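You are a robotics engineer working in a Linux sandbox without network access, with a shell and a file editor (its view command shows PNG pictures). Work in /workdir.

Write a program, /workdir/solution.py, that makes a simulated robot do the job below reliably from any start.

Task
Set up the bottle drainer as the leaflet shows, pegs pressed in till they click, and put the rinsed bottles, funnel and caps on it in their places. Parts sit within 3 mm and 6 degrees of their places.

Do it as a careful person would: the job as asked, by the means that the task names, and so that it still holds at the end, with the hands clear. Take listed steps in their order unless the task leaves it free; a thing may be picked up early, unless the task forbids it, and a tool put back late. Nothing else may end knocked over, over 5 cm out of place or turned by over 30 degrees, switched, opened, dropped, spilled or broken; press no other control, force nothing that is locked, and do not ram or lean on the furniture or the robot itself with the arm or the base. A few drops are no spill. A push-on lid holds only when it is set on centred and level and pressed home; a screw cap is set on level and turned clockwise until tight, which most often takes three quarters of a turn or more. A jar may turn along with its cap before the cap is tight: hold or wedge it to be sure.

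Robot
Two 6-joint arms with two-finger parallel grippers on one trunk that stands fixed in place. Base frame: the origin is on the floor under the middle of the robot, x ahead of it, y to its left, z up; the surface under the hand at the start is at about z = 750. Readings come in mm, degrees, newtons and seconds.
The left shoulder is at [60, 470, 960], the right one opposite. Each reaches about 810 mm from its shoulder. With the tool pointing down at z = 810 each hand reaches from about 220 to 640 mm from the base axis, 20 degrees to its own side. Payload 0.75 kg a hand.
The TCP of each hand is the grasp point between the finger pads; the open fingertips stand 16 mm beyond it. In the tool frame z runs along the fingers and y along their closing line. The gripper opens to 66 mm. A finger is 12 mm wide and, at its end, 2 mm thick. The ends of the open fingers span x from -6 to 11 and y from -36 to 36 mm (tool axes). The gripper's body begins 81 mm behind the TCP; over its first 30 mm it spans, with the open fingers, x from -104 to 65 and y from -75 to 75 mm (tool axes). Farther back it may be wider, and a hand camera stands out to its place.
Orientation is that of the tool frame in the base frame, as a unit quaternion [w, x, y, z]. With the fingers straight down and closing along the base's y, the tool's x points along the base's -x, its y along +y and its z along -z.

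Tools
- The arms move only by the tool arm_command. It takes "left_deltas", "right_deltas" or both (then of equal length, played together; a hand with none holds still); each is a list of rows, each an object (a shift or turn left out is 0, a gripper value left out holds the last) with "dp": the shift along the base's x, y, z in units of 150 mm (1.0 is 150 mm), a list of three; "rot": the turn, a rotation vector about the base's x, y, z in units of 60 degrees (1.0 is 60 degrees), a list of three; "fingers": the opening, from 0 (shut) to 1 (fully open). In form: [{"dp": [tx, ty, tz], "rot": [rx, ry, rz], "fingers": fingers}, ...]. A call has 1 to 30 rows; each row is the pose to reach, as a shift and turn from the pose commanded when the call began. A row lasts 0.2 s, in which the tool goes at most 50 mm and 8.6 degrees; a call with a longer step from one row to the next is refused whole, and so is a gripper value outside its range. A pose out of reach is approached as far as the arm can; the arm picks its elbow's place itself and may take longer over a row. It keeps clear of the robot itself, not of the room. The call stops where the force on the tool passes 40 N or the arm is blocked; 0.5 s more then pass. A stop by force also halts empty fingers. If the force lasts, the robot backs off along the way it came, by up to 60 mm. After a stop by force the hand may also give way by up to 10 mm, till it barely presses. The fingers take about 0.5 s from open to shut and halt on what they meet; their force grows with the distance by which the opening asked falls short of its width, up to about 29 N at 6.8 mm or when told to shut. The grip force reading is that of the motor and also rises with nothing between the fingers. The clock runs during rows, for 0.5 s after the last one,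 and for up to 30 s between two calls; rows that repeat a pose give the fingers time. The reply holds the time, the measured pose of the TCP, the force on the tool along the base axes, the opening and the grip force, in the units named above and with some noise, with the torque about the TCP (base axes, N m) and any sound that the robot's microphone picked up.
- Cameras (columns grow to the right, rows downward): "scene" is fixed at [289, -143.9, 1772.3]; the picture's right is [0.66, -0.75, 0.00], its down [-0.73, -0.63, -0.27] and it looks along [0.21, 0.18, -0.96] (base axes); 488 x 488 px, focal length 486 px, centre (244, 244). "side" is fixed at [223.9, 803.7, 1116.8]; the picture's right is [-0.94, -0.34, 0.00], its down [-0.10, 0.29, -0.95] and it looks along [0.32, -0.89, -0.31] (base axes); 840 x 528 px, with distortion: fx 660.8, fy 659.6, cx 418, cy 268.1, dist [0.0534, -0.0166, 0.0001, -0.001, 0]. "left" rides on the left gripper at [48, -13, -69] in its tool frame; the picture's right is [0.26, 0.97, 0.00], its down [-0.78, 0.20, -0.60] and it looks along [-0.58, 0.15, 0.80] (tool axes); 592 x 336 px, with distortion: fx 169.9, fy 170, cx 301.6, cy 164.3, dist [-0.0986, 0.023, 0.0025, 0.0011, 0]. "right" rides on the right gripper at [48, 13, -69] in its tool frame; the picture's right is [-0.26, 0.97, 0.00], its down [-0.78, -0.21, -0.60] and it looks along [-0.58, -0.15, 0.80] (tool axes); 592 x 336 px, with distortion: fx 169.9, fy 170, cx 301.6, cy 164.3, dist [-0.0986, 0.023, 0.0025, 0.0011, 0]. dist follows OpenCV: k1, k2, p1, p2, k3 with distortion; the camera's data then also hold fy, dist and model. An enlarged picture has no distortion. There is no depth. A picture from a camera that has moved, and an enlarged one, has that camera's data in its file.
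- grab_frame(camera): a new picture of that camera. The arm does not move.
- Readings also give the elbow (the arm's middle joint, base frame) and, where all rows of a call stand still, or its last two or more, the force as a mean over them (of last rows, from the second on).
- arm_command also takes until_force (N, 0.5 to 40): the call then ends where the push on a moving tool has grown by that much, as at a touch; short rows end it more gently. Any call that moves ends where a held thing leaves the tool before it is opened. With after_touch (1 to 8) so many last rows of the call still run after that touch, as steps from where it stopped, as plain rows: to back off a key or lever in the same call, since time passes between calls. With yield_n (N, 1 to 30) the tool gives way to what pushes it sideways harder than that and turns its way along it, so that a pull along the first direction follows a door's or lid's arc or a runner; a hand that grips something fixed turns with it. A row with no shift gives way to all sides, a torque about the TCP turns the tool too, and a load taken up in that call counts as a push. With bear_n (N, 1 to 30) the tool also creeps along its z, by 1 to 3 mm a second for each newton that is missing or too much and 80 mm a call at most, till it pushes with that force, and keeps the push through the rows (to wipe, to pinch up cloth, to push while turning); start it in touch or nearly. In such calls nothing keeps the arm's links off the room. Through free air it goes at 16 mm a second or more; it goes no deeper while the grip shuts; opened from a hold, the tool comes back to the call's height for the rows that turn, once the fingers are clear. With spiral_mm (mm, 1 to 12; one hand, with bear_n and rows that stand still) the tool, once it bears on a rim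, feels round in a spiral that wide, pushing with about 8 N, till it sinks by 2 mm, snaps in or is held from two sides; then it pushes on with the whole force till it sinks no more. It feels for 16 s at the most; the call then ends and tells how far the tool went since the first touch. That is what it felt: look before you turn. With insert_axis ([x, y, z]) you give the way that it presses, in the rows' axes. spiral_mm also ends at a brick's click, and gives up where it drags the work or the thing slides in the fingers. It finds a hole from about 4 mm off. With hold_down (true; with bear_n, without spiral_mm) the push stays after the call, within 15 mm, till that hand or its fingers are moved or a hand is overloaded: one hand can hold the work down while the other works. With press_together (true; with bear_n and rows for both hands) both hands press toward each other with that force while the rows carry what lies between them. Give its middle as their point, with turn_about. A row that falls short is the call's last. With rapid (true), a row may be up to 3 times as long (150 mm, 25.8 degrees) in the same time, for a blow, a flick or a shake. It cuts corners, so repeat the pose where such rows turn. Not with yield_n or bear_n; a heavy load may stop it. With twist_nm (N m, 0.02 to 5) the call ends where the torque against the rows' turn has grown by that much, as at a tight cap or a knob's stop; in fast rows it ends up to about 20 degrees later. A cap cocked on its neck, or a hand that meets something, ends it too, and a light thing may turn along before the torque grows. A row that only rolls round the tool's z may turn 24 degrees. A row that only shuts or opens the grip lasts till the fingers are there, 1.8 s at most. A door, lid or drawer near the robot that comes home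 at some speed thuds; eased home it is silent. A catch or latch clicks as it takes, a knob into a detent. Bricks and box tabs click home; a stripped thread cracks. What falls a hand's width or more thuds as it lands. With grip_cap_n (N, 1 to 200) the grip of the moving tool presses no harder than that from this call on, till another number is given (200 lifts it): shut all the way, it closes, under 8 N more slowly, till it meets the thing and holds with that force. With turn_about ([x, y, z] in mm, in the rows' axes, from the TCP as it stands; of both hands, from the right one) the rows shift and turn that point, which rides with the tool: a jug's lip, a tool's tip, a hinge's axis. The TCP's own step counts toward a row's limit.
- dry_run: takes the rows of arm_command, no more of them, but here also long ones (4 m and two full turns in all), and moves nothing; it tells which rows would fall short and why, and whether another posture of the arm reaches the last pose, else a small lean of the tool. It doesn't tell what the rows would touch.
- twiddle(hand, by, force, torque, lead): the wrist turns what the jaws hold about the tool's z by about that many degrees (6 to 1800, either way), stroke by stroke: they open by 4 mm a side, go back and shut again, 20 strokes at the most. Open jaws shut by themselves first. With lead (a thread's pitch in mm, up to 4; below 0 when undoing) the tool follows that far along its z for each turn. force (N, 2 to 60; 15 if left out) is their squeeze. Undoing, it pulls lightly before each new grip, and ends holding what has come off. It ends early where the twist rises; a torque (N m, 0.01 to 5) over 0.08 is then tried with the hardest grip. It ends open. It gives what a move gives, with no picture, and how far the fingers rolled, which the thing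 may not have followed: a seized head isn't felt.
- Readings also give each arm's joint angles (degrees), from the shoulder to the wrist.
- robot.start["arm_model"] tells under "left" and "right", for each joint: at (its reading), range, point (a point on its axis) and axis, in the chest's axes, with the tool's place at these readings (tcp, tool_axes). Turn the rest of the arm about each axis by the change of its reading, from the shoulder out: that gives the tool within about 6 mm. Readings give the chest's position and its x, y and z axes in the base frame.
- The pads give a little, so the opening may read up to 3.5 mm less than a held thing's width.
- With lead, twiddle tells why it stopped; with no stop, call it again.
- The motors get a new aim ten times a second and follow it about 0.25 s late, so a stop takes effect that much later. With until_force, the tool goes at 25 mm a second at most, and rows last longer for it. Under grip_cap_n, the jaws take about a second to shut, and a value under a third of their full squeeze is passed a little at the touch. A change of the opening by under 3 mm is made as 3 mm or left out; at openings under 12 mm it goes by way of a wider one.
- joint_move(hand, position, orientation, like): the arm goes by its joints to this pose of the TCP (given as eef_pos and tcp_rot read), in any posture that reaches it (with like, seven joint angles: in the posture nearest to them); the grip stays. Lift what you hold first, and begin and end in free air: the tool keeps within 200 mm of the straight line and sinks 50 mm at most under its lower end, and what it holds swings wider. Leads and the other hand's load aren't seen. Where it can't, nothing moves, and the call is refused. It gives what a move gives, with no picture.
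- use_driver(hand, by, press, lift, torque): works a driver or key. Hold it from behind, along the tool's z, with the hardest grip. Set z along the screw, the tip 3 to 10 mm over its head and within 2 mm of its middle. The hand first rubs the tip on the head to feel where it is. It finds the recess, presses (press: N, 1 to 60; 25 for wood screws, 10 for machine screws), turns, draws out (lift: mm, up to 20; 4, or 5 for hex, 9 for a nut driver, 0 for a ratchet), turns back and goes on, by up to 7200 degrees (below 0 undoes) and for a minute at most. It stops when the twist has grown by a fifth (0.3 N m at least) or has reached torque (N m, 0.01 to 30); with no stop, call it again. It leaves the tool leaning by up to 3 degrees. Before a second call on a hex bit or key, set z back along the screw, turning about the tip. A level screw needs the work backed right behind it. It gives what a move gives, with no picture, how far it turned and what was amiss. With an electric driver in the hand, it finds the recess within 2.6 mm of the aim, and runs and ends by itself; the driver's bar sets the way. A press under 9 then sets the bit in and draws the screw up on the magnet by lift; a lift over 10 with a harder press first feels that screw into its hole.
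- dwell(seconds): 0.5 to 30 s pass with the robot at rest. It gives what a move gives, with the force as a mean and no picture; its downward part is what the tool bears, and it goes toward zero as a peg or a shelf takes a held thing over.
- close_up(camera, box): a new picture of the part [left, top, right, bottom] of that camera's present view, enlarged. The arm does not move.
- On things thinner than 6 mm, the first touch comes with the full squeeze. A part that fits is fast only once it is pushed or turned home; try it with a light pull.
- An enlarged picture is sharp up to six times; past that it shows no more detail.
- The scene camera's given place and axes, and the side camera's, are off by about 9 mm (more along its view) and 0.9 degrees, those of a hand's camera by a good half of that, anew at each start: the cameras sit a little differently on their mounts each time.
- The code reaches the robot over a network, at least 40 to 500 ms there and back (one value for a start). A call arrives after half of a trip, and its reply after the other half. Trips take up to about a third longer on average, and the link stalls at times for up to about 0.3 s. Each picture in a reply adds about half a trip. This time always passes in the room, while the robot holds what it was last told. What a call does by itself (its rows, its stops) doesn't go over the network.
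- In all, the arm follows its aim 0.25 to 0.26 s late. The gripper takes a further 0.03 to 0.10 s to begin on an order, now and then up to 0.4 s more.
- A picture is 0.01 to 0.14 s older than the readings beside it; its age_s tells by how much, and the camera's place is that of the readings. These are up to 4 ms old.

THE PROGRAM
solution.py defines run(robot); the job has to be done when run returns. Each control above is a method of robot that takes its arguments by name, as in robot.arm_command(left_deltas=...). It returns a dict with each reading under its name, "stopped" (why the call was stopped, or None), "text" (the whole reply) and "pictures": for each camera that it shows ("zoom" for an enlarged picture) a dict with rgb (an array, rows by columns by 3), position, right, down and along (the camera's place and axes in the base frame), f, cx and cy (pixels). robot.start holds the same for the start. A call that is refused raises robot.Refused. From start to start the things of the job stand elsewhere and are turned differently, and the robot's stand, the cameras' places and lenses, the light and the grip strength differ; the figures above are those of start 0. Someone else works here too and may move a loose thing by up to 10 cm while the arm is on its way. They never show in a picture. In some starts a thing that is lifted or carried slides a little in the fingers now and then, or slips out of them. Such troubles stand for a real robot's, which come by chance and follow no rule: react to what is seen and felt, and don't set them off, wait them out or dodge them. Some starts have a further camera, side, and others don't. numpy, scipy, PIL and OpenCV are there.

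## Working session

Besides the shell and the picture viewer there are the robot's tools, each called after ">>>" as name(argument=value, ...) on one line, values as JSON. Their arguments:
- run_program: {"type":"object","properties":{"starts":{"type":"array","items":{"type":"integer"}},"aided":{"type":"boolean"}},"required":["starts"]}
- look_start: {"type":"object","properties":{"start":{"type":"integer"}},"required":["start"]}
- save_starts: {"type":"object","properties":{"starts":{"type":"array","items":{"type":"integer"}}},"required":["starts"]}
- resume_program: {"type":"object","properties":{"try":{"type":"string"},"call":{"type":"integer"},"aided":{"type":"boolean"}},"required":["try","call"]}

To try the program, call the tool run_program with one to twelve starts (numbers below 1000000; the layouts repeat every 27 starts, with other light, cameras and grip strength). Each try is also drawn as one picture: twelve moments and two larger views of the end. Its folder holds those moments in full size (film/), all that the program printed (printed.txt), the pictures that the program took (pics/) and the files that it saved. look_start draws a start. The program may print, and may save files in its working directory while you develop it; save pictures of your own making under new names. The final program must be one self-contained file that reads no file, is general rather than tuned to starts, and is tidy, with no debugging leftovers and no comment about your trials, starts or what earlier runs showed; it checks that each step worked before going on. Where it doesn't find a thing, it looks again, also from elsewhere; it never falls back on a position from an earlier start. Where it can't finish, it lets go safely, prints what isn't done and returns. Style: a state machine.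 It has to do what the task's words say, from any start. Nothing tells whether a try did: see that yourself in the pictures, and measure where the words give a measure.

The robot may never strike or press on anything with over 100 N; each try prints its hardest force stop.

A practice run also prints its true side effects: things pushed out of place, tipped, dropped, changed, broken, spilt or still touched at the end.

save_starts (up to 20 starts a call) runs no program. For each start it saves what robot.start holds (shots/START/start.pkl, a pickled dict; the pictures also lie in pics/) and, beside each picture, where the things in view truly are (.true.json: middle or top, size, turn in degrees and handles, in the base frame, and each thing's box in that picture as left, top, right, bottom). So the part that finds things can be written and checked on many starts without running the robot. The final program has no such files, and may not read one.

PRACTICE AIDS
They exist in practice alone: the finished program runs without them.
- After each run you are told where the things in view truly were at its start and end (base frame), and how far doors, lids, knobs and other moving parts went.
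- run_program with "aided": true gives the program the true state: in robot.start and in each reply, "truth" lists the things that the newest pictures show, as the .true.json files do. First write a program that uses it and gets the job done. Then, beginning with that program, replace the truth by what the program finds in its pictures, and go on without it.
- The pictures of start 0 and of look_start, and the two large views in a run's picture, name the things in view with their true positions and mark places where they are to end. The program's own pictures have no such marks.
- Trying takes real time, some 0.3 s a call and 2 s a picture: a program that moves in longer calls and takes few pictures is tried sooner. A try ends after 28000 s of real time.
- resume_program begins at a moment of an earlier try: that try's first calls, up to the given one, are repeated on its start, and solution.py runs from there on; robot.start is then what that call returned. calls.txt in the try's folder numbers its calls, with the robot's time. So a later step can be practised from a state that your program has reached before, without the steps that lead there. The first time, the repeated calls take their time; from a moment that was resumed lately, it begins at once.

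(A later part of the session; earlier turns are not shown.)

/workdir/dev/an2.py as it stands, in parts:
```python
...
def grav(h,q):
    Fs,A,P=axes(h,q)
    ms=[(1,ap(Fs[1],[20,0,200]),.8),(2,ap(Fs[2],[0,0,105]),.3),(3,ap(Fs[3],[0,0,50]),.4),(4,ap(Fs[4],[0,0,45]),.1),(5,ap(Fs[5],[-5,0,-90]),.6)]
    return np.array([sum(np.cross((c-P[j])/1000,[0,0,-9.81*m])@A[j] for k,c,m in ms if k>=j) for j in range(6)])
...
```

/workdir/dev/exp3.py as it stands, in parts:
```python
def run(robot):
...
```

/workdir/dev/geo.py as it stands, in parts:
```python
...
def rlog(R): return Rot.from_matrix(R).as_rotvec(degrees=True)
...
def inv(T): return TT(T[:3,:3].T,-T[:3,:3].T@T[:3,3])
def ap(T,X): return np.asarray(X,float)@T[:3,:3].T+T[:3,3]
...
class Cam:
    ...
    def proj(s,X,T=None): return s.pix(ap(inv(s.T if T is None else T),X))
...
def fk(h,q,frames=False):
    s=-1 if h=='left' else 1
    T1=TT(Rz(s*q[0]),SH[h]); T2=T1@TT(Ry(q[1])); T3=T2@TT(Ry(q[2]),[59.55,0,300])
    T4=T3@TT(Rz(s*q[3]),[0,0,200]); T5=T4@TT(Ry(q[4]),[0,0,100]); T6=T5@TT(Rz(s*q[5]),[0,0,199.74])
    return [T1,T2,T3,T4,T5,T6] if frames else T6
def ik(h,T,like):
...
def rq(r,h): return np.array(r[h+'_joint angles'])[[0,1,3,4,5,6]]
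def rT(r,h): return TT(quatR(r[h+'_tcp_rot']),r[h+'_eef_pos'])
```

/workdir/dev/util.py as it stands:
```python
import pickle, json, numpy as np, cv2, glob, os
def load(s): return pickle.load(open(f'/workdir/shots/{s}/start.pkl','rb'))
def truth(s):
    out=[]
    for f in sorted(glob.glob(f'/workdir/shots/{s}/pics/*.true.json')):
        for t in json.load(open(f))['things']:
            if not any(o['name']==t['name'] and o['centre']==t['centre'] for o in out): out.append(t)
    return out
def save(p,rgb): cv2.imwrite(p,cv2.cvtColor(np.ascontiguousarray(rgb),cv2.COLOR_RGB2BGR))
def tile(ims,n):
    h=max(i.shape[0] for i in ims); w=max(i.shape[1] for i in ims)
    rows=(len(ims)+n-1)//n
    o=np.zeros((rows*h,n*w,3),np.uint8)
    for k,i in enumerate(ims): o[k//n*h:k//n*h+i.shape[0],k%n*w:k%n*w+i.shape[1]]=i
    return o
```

View /workdir/v/scenes0.png

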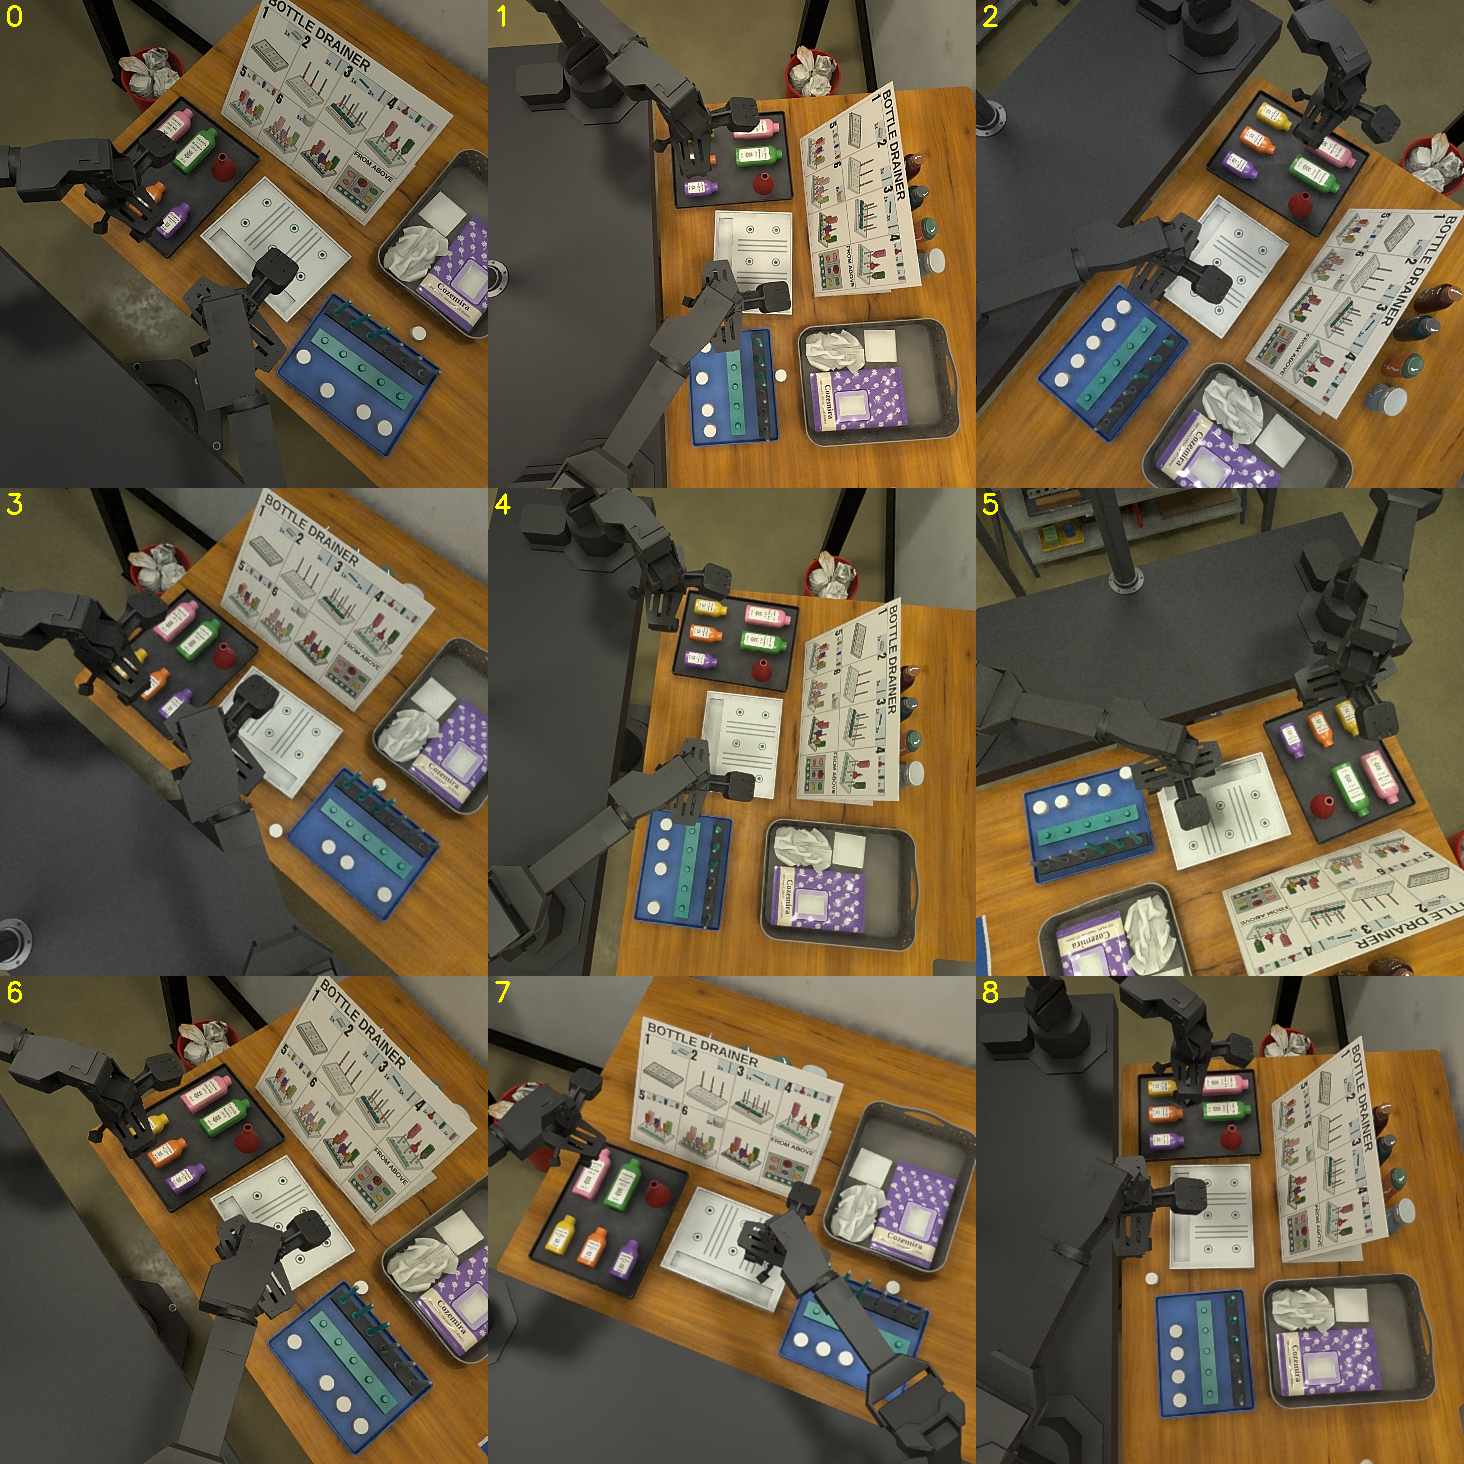

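```bash
cd /workdir/dev; cat exp1.py | head -60; python - <<'E'
from util import *; from geo import *
L=pickle.load(open('../runs/008_start13/log.pkl','rb'))
print(L.keys(), len(L['moves']), len(L['log']))
import collections
print(collections.Counter((m['h'],m['tag']) for m in L['moves']))
for l in L['log'][:6]+L['log'][-2:]: print(l['tag'],l['cam'],l['pic']['rgb'].shape,{k:v for k,v in l['pic'].items() if k!='rgb'})
print({k:v for k,v in L['moves'][5]['read'].items() if k!='text'})
L=pickle.load(open('../runs/010_start13/log.pkl','rb'))
for l in L['log']: print(l['tag'],l['cam'],l['pic']['rgb'].shape,round(l['pic']['f']))
E
```

```text
def run(robot):
    b=Bot(robot); rng=np.random.default_rng(1)
    c=np.array({13:(427,-9,762),22:(557,-48,762),3:(447,-89,762)}[{473:13,482:22,468:3}[int(robot.start['pictures']['scene']['f'])]],float)
    b.goto('right',TT(DOWN,[250,-550,1100])); b.goto('left',TT(DOWN,[250,600,1100]))
    u=Cam(robot.start['pictures']['scene']).proj(c); b.snap('scene','drainer',[u[0]-100,u[1]-100,u[0]+100,u[1]+100])
    for h in ('right','left'):
        d=c-SH[h]; az=np.degrees(np.arctan2(d[1],d[0]))
        p=c-70*d/np.linalg.norm(d); p[2]=950
        b.goto(h,TT(Rz(az)@Ry(-35)@DOWN,p)); print(b.qc[h],b.q(h))
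        q0=b.qc[h].copy()
        for j in range(6):
            q=q0.copy()
            for k,d in enumerate([1,1]+[-.15]*6+[-.5]*3+[-1]*2+[.15]*6+[.5]*3):
                q[j]+=d; b.gotoq(h,q,hold=1,tag=f'hys{j}')
                if k in(1,12): b.snap(h,f'hys{j}')
            b.gotoq(h,q0)
        for k in range(45):
            while True:
                p=np.array([c[0]+rng.uniform(-220,50),c[1]+rng.uniform(-230,230),rng.uniform(950,1060)])
                R=rv([rng.uniform(-45,45),rng.uniform(-60,15),0])@Rz(rng.uniform(-70,70))@DOWN
                q=ik(h,TT(R,p),b.qc[h])
                if q is None or not(20<q[2]<150 and -60<q[1]<68 and 20<q[4]<120 and abs(q[5])<170 and abs(q[3])<100): continue
                cp=p+R@[48,0,-69]; d=R.T@(c+[25,0,0]-cp); d/=np.linalg.norm(d)
                if abs(d[1])<.45 and -.45<d[0]<.05 and d[2]>0: break
            b.gotoq(h,q,hold=4,tag='rand'); b.snap(h,'rand')
        b.goto(h,TT(DOWN,[250,-550 if h=='right' else 600,1100]))
    b.dump()
dict_keys(['log', 'start', 'moves']) 372 115
Counter({('right', 'rand'): 45, ('left', 'rand'): 45, ('right', 'hys0'): 22, ('right', 'hys1'): 22, ('right', 'hys2'): 22, ('right', 'hys3'): 22, ('right', 'hys4'): 22, ('right', 'hys5'): 22, ('left', 'hys0'): 22, ('left', 'hys1'): 22, ('left', 'hys2'): 22, ('left', 'hys3'): 22, ('left', 'hys4'): 22, ('left', 'hys5'): 22, ('right', ''): 9, ('left', ''): 9})
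drainer scene (488, 488, 3) {'position': array([ 621.8,  -88.7, 1747.4]), 'right': array([0.2953, 0.9554, 0.    ]), 'down': array([ 0.8837, -0.2732, -0.3801]), 'along': array([-0.3631,  0.1123, -0.9249]), 'f': 1155.2, 'cx': 223.5, 'cy': 34.6, 'age_s': 0.081}
hys0 right (336, 592, 3) {'position': array([ 314.7, -107.9,  984.2]), 'right': array([-0.6543,  0.7407,  0.1526]), 'down': array([0.345 , 0.1128, 0.9318]), 'along': array([ 0.673 ,  0.6623, -0.3293]), 'f': 169.9, 'cx': 301.6, 'cy': 164.3, 'fy': 170.0, 'dist': array([-0.0986,  0.023 ,  0.0025,  0.0011,  0.    ]), 'model': 'radial', 'age_s': 0.096}
hys0 right (336, 592, 3) {'position': array([ 340.1, -126.2,  982.2]), 'right': array([-0.6007,  0.7856,  0.1485]), 'down': array([0.3541, 0.095 , 0.9304]), 'along': array([ 0.7168,  0.6115, -0.3352]), 'f': 169.9, 'cx': 301.6, 'cy': 164.3, 'fy': 170.0, 'dist': array([-0.0986,  0.023 ,  0.0025,  0.0011,  0.    ]), 'model': 'radial', 'age_s': 0.102}
hys1 right (336, 592, 3) {'position': array([ 327.4, -114.9,  969.2]), 'right': array([-0.6209,  0.77  ,  0.1471]), 'down': array([0.3704, 0.1228, 0.9208]), 'along': array([ 0.6909,  0.6262, -0.3613]), 'f': 169.9, 'cx': 301.6, 'cy': 164.3, 'fy': 170.0, 'dist': array([-0.0986,  0.023 ,  0.0025,  0.0011,  0.    ]), 'model': 'radial', 'age_s': 0.075}
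hys1 right (336, 592, 3) {'position': array([ 327.4, -115.6,  986.9]), 'right': array([-0.6273,  0.7639,  0.1513]), 'down': array([0.3468, 0.1   , 0.9327]), 'along': array([ 0.6974,  0.6375, -0.3276]), 'f': 169.9, 'cx': 301.6, 'cy': 164.3, 'fy': 170.0, 'dist': array([-0.0986,  0.023 ,  0.0025,  0.0011,  0.    ]), 'model': 'radial', 'age_s': 0.081}
hys2 right (336, 592, 3) {'position': array([ 322.8, -121.2,  976.3]), 'right': array([-0.6282,  0.7651,  0.1411]), 'down': array([0.3603, 0.1253, 0.9244]), 'along': array([ 0.6897,  0.6316, -0.3543]), 'f': 169.9, 'cx': 301.6, 'cy': 164.3, 'fy': 170.0, 'dist': array([-0.0986,  0.023 ,  0.0025,  0.0011,  0.    ]), 'model': 'radial', 'age_s': 0.087}
rand left (336, 592, 3) {'position': array([ 309.9,  270.7, 1041.9]), 'right': array([ 0.7379,  0.5966, -0.3156]), 'down': array([ 0.4308, -0.0563,  0.9006]), 'along': array([ 0.5196, -0.8005, -0.2986]), 'f': 169.9, 'cx': 301.6, 'cy': 164.3, 'fy': 170.0, 'dist': array([-0.0986,  0.023 ,  0.0025,  0.0011,  0.    ]), 'model': 'radial', 'age_s': 0.085}
rand left (336, 592, 3) {'position': array([285.9,  28.2, 975.1]), 'right': array([ 0.2676,  0.9031, -0.3359]), 'down': array([0.4084, 0.2094, 0.8884]), 'along': array([ 0.8726, -0.375 , -0.3129]), 'f': 169.9, 'cx': 301.6, 'cy': 164.3, 'fy': 170.0, 'dist': array([-0.0986,  0.023 ,  0.0025,  0.0011,  0.    ]), 'model': 'radial', 'age_s': 0.1}
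{'stopped': None, 'time': 12.2, 'left_eef_pos': [248.2, 599.0, 1102.4], 'left_tcp_rot': [0.0, -0.001, 1.0, -0.004], 'left_ft_force': [-3.9, -2.9, -3.9], 'left_wrist_torque': [0.19, -0.18, 0.04], 'left_opening': 65.9, 'left_finger_force': 0.0, 'left_joint angles': [-34.7, -24.0, 0.0, 105.6, 0.3, 98.7, -34.7], 'left_elbow': [4.1, 430.9, 1258.0], 'right_eef_pos': [369.6, -52.5, 954.6], 'right_tcp_rot': [0.265, -0.431, 0.852, 0.138], 'right_ft_force': [-4.4, -5.5, 0.1], 'right_wrist_torque': [0.17, -0.21, 0.03], 'right_opening': 65.9, 'right_finger_force': 0.1, 'right_joint angles': [53.2, 14.0, 0.0, 99.2, 1.3, 32.2, -1.5], 'right_elbow': [138.2, -366.0, 1236.9], "right joints allow a turn about the tool's z of": [170.0, -170.0], 'chest position': [0.1, -0.1, 959.8], 'chest axes': [[1.0, 0.0, 0.0], [0.0, 1.0, 0.0], [0.0, 0.0, 1.0]]}
grip side (526, 840, 3) 1303
self left (336, 592, 3) 170
grip side (526, 840, 3) 1303
self left (336, 592, 3) 170
grip side (526, 840, 3) 1303
self left (336, 592, 3) 170
grip side (526, 840, 3) 1303
self left (336, 592, 3) 170
pegs side (526, 840, 3) 2488
funnel side (526, 840, 3) 2734
bot side (526, 840, 3) 1775
bot2 side (526, 840, 3) 1760
deck side (526, 840, 3) 1759
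```

```bash
cd /workdir/dev; cat > an7.py <<'E'
from an2 import *
for run in('008_start13','008_start22'):
    L=pickle.load(open(f'../runs/{run}/log.pkl','rb'))
    for h in('right','left'):
        M=[m for m in L['moves'] if m['h']==h]
        rows=[]
        for a,b in zip(M,M[1:]):
            if b['tag']!='rand': continue
            r=rq(b['read'],h); q=(r+ik(h,rT(b['read'],h),r))/2
            rows.append((q-b['qc'],b['qc']-a['qc'],grav(h,q),q))
        E,D,G,Q=map(np.array,zip(*rows))
        print(run,h)
        for j in range(6):
            m=abs(D[:,j])>3; s=np.sign(D[m,j]); g=G[m,j]
            A=np.c_[np.ones(m.sum()),s,g,s*abs(g)] if j else np.c_[np.ones(m.sum()),s]
            c=np.linalg.lstsq(A,E[m,j],rcond=None)[0]
            print('  J',j+1,c,'res %.2f'%np.std(E[m,j]-A@c),'tau range %.2f %.2f'%(g.min(),g.max()))
E
python an7.py
```

```text
008_start13 right
  J 1 [-0.06 -0.15] res 0.22 tau range 0.00 0.00
  J 2 [-1.13 -0.99  0.27 -0.  ] res 0.33 tau range 2.13 8.59
  J 3 [-0.3   2.28 -0.11 -0.75] res 0.53 tau range 3.09 3.73
  J 4 [ 0.14 -0.94  1.38  1.96] res 0.69 tau range -0.38 0.60
  J 5 [ 0.96 -0.32  1.83  1.13] res 0.39 tau range -0.11 0.36
  J 6 [ -0.65  -0.04  63.87 -31.21] res 0.94 tau range -0.02 0.02
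008_start13 left
  J 1 [ 0.14 -0.1 ] res 0.20 tau range 0.00 0.00
  J 2 [-0.56 -0.53  0.19 -0.07] res 0.30 tau range 1.89 8.44
  J 3 [ 3.88  0.77 -1.14 -0.36] res 0.47 tau range 2.91 3.68
  J 4 [-0.33 -0.19  1.12  0.05] res 0.46 tau range -0.34 0.57
  J 5 [ 0.61 -0.25  0.9  -0.23] res 0.42 tau range -0.28 0.39
  J 6 [-0.05 -0.21 37.28 -7.29] res 0.54 tau range -0.02 0.02
008_start22 right
  J 1 [-0.02 -0.15] res 0.25 tau range 0.00 0.00
  J 2 [-1.27 -1.07  0.32  0.01] res 0.54 tau range 2.98 8.72
  J 3 [-7.5  13.68  1.99 -4.05] res 0.82 tau range 3.08 3.74
  J 4 [ 0.26 -0.41  1.22  0.83] res 0.67 tau range -0.45 0.59
  J 5 [ 0.84 -0.01  1.4  -0.78] res 0.57 tau range -0.05 0.47
  J 6 [ -0.48   0.07  57.5  -34.35] res 0.76 tau range -0.02 0.02
008_start22 left
  J 1 [-0.03 -0.1 ] res 0.17 tau range 0.00 0.00
  J 2 [-1.18 -0.52  0.3  -0.11] res 0.39 tau range 4.17 8.68
  J 3 [-3.15  6.56  0.83 -1.97] res 0.66 tau range 3.25 3.77
  J 4 [-0.2  -0.55  1.3   1.14] res 0.47 tau range -0.40 0.58
  J 5 [ 0.68 -0.14  0.38  0.  ] res 0.42 tau range -0.12 0.49
  J 6 [ -0.37   0.01  38.44 -36.27] res 0.58 tau range -0.02 0.02
```

```bash
cd /workdir/dev; cat > an8.py <<'E'
from an2 import *
for run in('008_start13','008_start22'):
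    L=pickle.load(open(f'../runs/{run}/log.pkl','rb'))
    for h in('right','left'):
        S=[l for l in L['log'] if l['cam']==h]
        M=np.array([inv(rT(l['read'],h))@Cam(l['pic']).T for l in S]); Q=np.array([rq(l['read'],h) for l in S])
        V=np.array([np.r_[m[:3,3],rlog(m[:3,:3]@M[0,:3,:3].T)] for m in M])
        print(run,h,V.mean(0),V.std(0))
        if h=='right' and run[-1]=='3':
            for v,q,l in list(zip(V,Q,S))[8:26]: print(l['tag'],v-V.mean(0),q)
    for h in('right','left'):
        m=inv(rT(L['start'],h))@Cam(L['start']['pictures'][h]).T; print(np.round(m,4).tolist())
E
python an8.py
```

```text
008_start13 right [ 46.89  12.87 -68.15   0.01  -0.03   0.07] [0.59 0.71 0.3  0.07 0.05 0.05]
hys4 [ 0.01 -0.5   0.01  0.07  0.01  0.04] [51.2 14.6 98.7  1.3 34.2 -1.5]
hys4 [ 0.17 -0.79  0.34  0.02 -0.09  0.02] [51.2 14.6 98.7  0.9 30.7 -1.1]
hys5 [-0.02 -0.71  0.12  0.07  0.    0.04] [51.2 14.7 98.7  0.6 32.4  1.2]
hys5 [-0.43 -0.9   0.24  0.04 -0.04  0.04] [51.2 14.7 98.6  1.3 32.8 -3.5]
rand [-0.53 -0.91 -0.09  0.08  0.02 -0.09] [ 40.   -6.3 110.1  13.1  51.6 -24.4]
rand [-0.36 -0.11 -0.14 -0.01 -0.05  0.02] [ 55.9  11.1  80.6 -17.3  75.7  22.7]
rand [-0.04  1.08 -0.34 -0.07 -0.    0.02] [ 36.  -12.4 113.   18.3  71.8  62. ]
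rand [-0.03 -0.65  0.43  0.09  0.1   0.04] [ 71.9  -0.3 116.  -37.7  29.9  33. ]
rand [-0.63  0.05 -0.57 -0.   -0.05 -0.08] [ 37.3  41.4  29.4   8.3 103.8  21.4]
rand [-0.37 -0.08  0.39  0.02  0.06  0.07] [ 88.1  -7.6 118.1 -51.   70.3  42.4]
rand [ 0.97  0.68  0.15 -0.15  0.03 -0.01] [ 81.1  14.3  99.2 -48.4  49.7 158.8]
rand [ 0.54  0.53  0.4  -0.06  0.01  0.  ] [ 82.3  10.  107.7 -47.8  57.9 139.9]
rand [ 1.1   1.15  0.26 -0.05  0.04  0.01] [ 52.9 -11.4 109.9  -4.2  63.2 119.3]
rand [ 1.75  0.86  0.12  0.03 -0.05  0.01] [ 80.6  56.4  34.9 -59.4  90.2 139.1]
rand [-0.64  0.61 -0.25 -0.17 -0.01  0.01] [ 19.5  11.4 105.8  47.5  55.4  17.4]
rand [-0.21  0.73  0.01  0.    0.03  0.05] [ 74.9  29.8  60.3 -27.1  83.2  65.4]
rand [-0.4  -0.32  0.07 -0.08 -0.02 -0.04] [ 38.    4.4 108.2  37.8  40.    2.8]
rand [-0.13  0.59 -0.1  -0.03  0.01  0.11] [ 70.6   2.3 102.4 -23.6  68.4  71.4]
008_start13 left [ 47.91 -12.54 -69.09   0.09  -0.06   0.05] [0.21 0.22 0.16 0.05 0.05 0.04]
[[-0.2559, -0.7759, -0.5766, 46.2124], [0.9667, -0.2054, -0.1525, 13.9127], [-0.0001, -0.5964, 0.8027, -68.6665], [0.0, 0.0, 0.0, 1.0]]
[[0.2543, -0.7762, -0.577, 47.8533], [0.9671, 0.2032, 0.1528, -12.7467], [-0.0013, -0.5969, 0.8023, -69.0236], [0.0, 0.0, 0.0, 1.0]]
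008_start22 right [ 48.5   12.23 -69.24  -0.05   0.07  -0.01] [0.59 0.68 0.32 0.06 0.05 0.05]
008_start22 left [ 47.85 -12.64 -69.09  -0.05  -0.05  -0.02] [0.16 0.18 0.17 0.05 0.05 0.04]
[[-0.2566, -0.7761, -0.576, 48.5509], [0.9665, -0.2056, -0.1536, 11.8113], [0.0008, -0.5961, 0.8029, -68.7354], [0.0, 0.0, 0.0, 1.0]]
[[0.2546, -0.7753, -0.5781, 47.9542], [0.9671, 0.2041, 0.1522, -12.8072], [-0.0, -0.5978, 0.8017, -69.1501], [0.0, 0.0, 0.0, 1.0]]
```

```bash
cd /workdir/dev; cat > an8.py <<'E'
from an2 import *
for run in('008_start13','008_start22'):
    L=pickle.load(open(f'../runs/{run}/log.pkl','rb'))
    for h in('right','left'):
        S=[l for l in L['log'] if l['cam']==h]
        for name,f in(('tcp',lambda l:rT(l['read'],h)),('fk',lambda l:fk(h,rq(l['read'],h)))):
            T=np.array([f(l) for l in S]); C=np.array([Cam(l['pic']).T for l in S])
            A=np.concatenate([np.c_[t[:3,:3],np.eye(3)] for t in T]); b=(C[:,:3,3]-T[:,:3,3]).ravel()
            x=np.linalg.lstsq(A,b,rcond=None)[0]; print(run,h,name,x,(b-A@x).std())
        d=np.array([rT(l['read'],h)[:3,3]-fk(h,rq(l['read'],h))[:3,3] for l in S]); print('   tcp-fk',d.mean(0),d.std(0))
    print(L['start']['arm_model']['right'] if run[-1]=='3' else '')
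E
python an8.py
```

```text
008_start13 right tcp [ 47.78  12.68 -69.38   1.41   0.93  -0.59] 0.16099437393784236
008_start13 right fk [ 47.66  12.64 -69.36   1.31   0.95  -0.67] 0.2383857866541442
   tcp-fk [ 0.01 -0.01 -0.03] [0.21 0.24 0.37]
008_start13 left tcp [ 47.75 -12.64 -69.33  -0.07   0.1   -0.35] 0.1594259401658072
008_start13 left fk [ 47.61 -12.72 -69.28  -0.13   0.1   -0.35] 0.2457392668079613
   tcp-fk [ 0.07 -0.04  0.05] [0.26 0.23 0.33]
{'at': [52.99, 22.07, 0.0, 66.75, 0.0, 91.94, 52.89], 'range': [[-175.0, 175.0], [-104.0, 70.0], [0.0, 0.0], [2.0, 178.0], [-175.0, 175.0], [-105.0, 126.0], [-175.0, 175.0]], 'point': [[60.0, -470.0, -48.1], [60.0, -470.0, 0.0], [60.0, -470.0, 0.0], [161.1, -335.9, 255.6], [281.4, -176.2, 259.7], [341.6, -96.4, 261.8], [340.8, -97.5, 157.0]], 'axis': [[0.0, 0.0, 1.0], [-0.7985, 0.6019, 0.0], [0.0, 0.0, 0.0], [-0.7985, 0.6019, 0.0], [0.6018, 0.7984, 0.0205], [-0.7985, 0.6019, 0.0001], [-0.0081, -0.0106, -0.9999]], 'slides': [False, False, False, False, False, False, False], 'tcp': [340.1, -98.5, 62.1], 'tool_axes': [[-1.0, -0.0009, 0.0073], [-0.0009, 0.9999, -0.0106], [-0.0073, -0.0106, -0.9999]]}
008_start22 right tcp [ 47.58  12.63 -69.    -1.04  -0.79  -0.43] 0.18007297477441833
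008_start22 right fk [ 47.52  12.75 -68.91  -1.09  -0.83  -0.43] 0.2850414605565502
   tcp-fk [ 0.01  0.03 -0.  ] [0.25 0.27 0.38]
008_start22 left tcp [ 47.78 -12.64 -69.37   0.02  -0.11  -0.3 ] 0.15339380347079534
008_start22 left fk [ 47.84 -12.75 -69.6    0.2   -0.14  -0.57] 0.27773663754445654
   tcp-fk [ 0.07  0.02 -0.07] [0.25 0.25 0.38]
```

```bash
cd /workdir/dev; python - <<'E'
from util import *
L=pickle.load(open('../runs/010_start13/log.pkl','rb'))['log']
d={l['tag']:l['pic']['rgb'] for l in L}
g=[l['pic']['rgb'] for l in L if l['tag']=='grip']
br=lambda i:(255*(i/255.)**.6).astype(np.uint8)
save('../v/a.png',tile([br(d['funnel']),br(d['pegs']),br(g[0]),br(g[1]),br(g[2]),br(d['bot'])],2))
E
```

```text
(no output)
```

View /workdir/v/a.png

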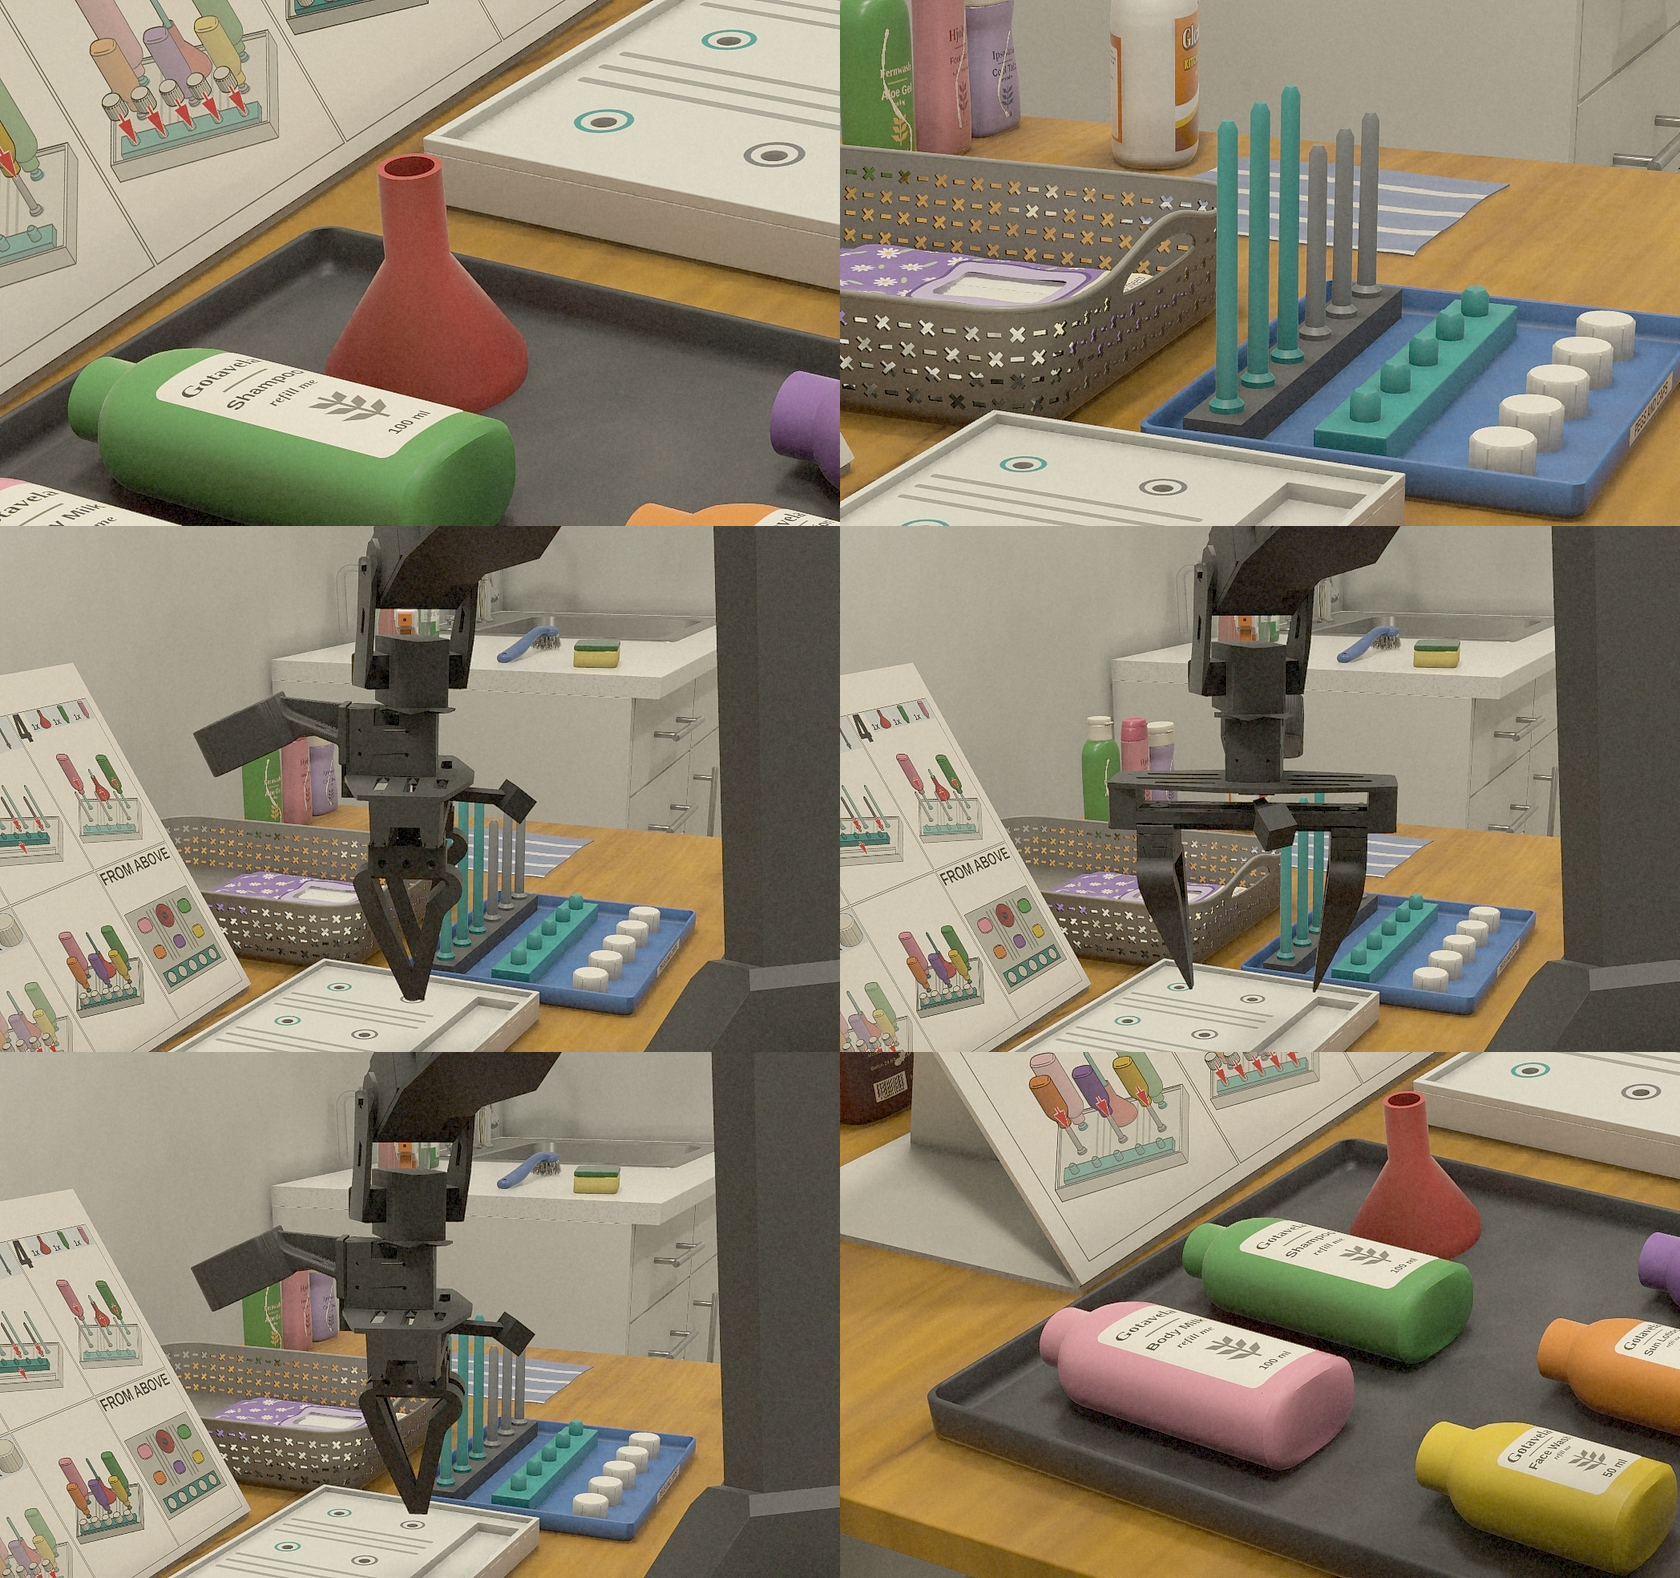

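```bash
cd /workdir/dev; cat > an9.py <<'E'
from util import *; from geo import *
import collections
np.set_printoptions(precision=2,suppress=True,linewidth=200)
S=collections.defaultdict(list); Wh=collections.defaultdict(list)
for s in sorted(os.listdir('../shots'),key=int):
    st=load(s); tr=truth(s)
    for cn in('scene','right','left','side'):
        c=Cam(st['pictures'][cn]); rgb=c.rgb.astype(float)
        def px(P):
            Xc=ap(inv(c.T),P)
            if (Xc[:,2]<30).any(): return None
            uv=np.round(c.proj(P)).astype(int)
            ok=(uv>=0).all(1)&(uv[:,0]<rgb.shape[1])&(uv[:,1]<rgb.shape[0])
            return rgb[uv[ok,1],uv[ok,0]] if ok.mean()>.8 else None
        d=[t for t in tr if t['name']=='bottle drainer']
        if not d: continue
        g=np.random.default_rng(0).uniform(-1,1,(400,3))
        w=px(np.array(d[0]['centre'])+g*[70,100,0]+[0,0,8])
        if w is None: continue
        w=w[w.min(1)>.85*np.percentile(w.min(1),90)]; w=np.median(w,0)
        if w.min()<90: continue
        Wh[cn].append(w)
        if cn in('scene','side'):
          for t in tr:
            n=t['name']; 
            if n=='bottle drainer' or 'peg' in n: continue
            p=px(np.array(t['centre'])+g*({'cap rail':[12,90,0],'rinsed cap':[6,6,0],'small funnel':[15,15,0]}.get(n,[45,20,0]))+[0,0,5])
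            if p is None: continue
            p=p/w; hsv=cv2.cvtColor(p[None].astype(np.float32),cv2.COLOR_RGB2HSV)[0]
            if n!='rinsed cap': hsv=hsv[(hsv[:,1]>.25)&(hsv[:,2]>.3)]
            else: hsv=hsv[hsv[:,2]>.6]
            if len(hsv)>100: hsv[:,0]=(hsv[:,0]+60)%360-60; S[cn,n].append(np.median(hsv,0))
          for n,off in(('table',[-130,0,-12]),):
            p=px(np.array(d[0]['centre'])+g*[20,80,0]+off)/w; hsv=cv2.cvtColor(p[None].astype(np.float32),cv2.COLOR_RGB2HSV)[0]; hsv=hsv[(hsv[:,1]>.25)&(hsv[:,2]>.3)]
            if len(hsv)>100: S[cn,n].append(np.median(hsv,0))
          r=[t for t in tr if t['name']=='cap rail']
          if r:
            p=px(np.array(r[0]['centre'])+g*[5,80,0]+[-35,0,-12])
            if p is not None:
              hsv=cv2.cvtColor((p/w)[None].astype(np.float32),cv2.COLOR_RGB2HSV)[0]; hsv=hsv[(hsv[:,1]>.25)&(hsv[:,2]>.2)]
              if len(hsv)>100: S[cn,'tray'].append(np.median(hsv,0))
for k in Wh: w=np.array(Wh[k]); print(k,len(w),np.percentile(w[:,1],[0,10,50,90,100]),np.percentile(w[:,0]/w[:,1],[0,50,100]),np.percentile(w[:,2]/w[:,1],[0,50,100]))
for k in sorted(S): v=np.array(S[k]); print(k,len(v),*[np.percentile(v[:,i],[3,50,97]) for i in range(3)])
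E
python an9.py
```

```text
scene 47 [165.  188.6 210.  226.4 255. ] [0.94 1.   1.08] [0.85 0.89 1.  ]
right 45 [186.  202.4 220.  243.8 255. ] [0.96 1.01 1.07] [0.84 0.89 0.97]
left 41 [173.  193.  217.5 241.5 255. ] [0.95 1.   1.09] [0.85 0.91 0.96]
side 47 [161.  180.8 200.  219.6 255. ] [0.94 1.01 1.08] [0.84 0.89 1.  ]
('scene', 'cap rail') 47 [177.42 183.95 221.74] [0.31 0.45 0.53] [0.54 0.66 0.75]
('scene', 'rinsed cap') 205 [  5.76 220.57 228.41] [0.02 0.12 0.69] [0.63 0.83 1.12]
('scene', 'rinsed green bottle') 26 [107.03 111.89 116.44] [0.4  0.47 0.5 ] [0.42 0.56 0.66]
('scene', 'rinsed orange bottle') 34 [21.78 23.09 25.79] [0.55 0.69 0.75] [0.62 0.87 0.99]
('scene', 'rinsed pink bottle') 25 [-18.26 -15.63 -11.32] [0.32 0.37 0.39] [0.61 0.83 1.  ]
('scene', 'rinsed purple bottle') 33 [268.44 270.72 272.97] [0.37 0.43 0.46] [0.49 0.65 0.76]
('scene', 'rinsed yellow bottle') 24 [44.23 45.59 49.85] [0.52 0.69 0.78] [0.64 0.89 1.01]
('scene', 'small funnel') 41 [2.21 3.92 5.68] [0.47 0.7  0.77] [0.4  0.48 0.56]
('scene', 'table') 40 [31.36 32.43 33.5 ] [0.67 0.71 0.75] [0.46 0.65 0.76]
('scene', 'tray') 44 [184.12 220.84 222.1 ] [0.36 0.52 0.57] [0.63 0.73 0.84]
('side', 'cap rail') 47 [179.57 181.83 206.13] [0.56 0.62 0.65] [0.49 0.56 0.68]
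('side', 'rinsed cap') 196 [  0.    31.64 244.83] [0.01 0.04 0.59] [0.63 0.91 1.16]
('side', 'rinsed green bottle') 41 [ 26.26 111.73 114.88] [0.4  0.48 0.51] [0.44 0.55 0.69]
('side', 'rinsed orange bottle') 46 [22.49 23.95 36.23] [0.66 0.77 0.83] [0.47 0.81 0.98]
('side', 'rinsed pink bottle') 41 [-18.67 -16.66 -12.25] [0.35 0.39 0.41] [0.57 0.9  1.07]
('side', 'rinsed purple bottle') 44 [268.59 270.98 273.87] [0.4  0.47 0.5 ] [0.44 0.64 0.8 ]
('side', 'rinsed yellow bottle') 47 [43.16 46.37 47.37] [0.53 0.78 0.84] [0.52 0.88 1.  ]
('side', 'small funnel') 47 [ 3.68  5.11 22.87] [0.61 0.71 0.73] [0.41 0.5  0.62]
('side', 'table') 45 [32.09 32.97 33.8 ] [0.7  0.75 0.79] [0.48 0.65 0.83]
('side', 'tray') 46 [213.7  219.45 220.26] [0.57 0.62 0.64] [0.5  0.71 0.86]
```

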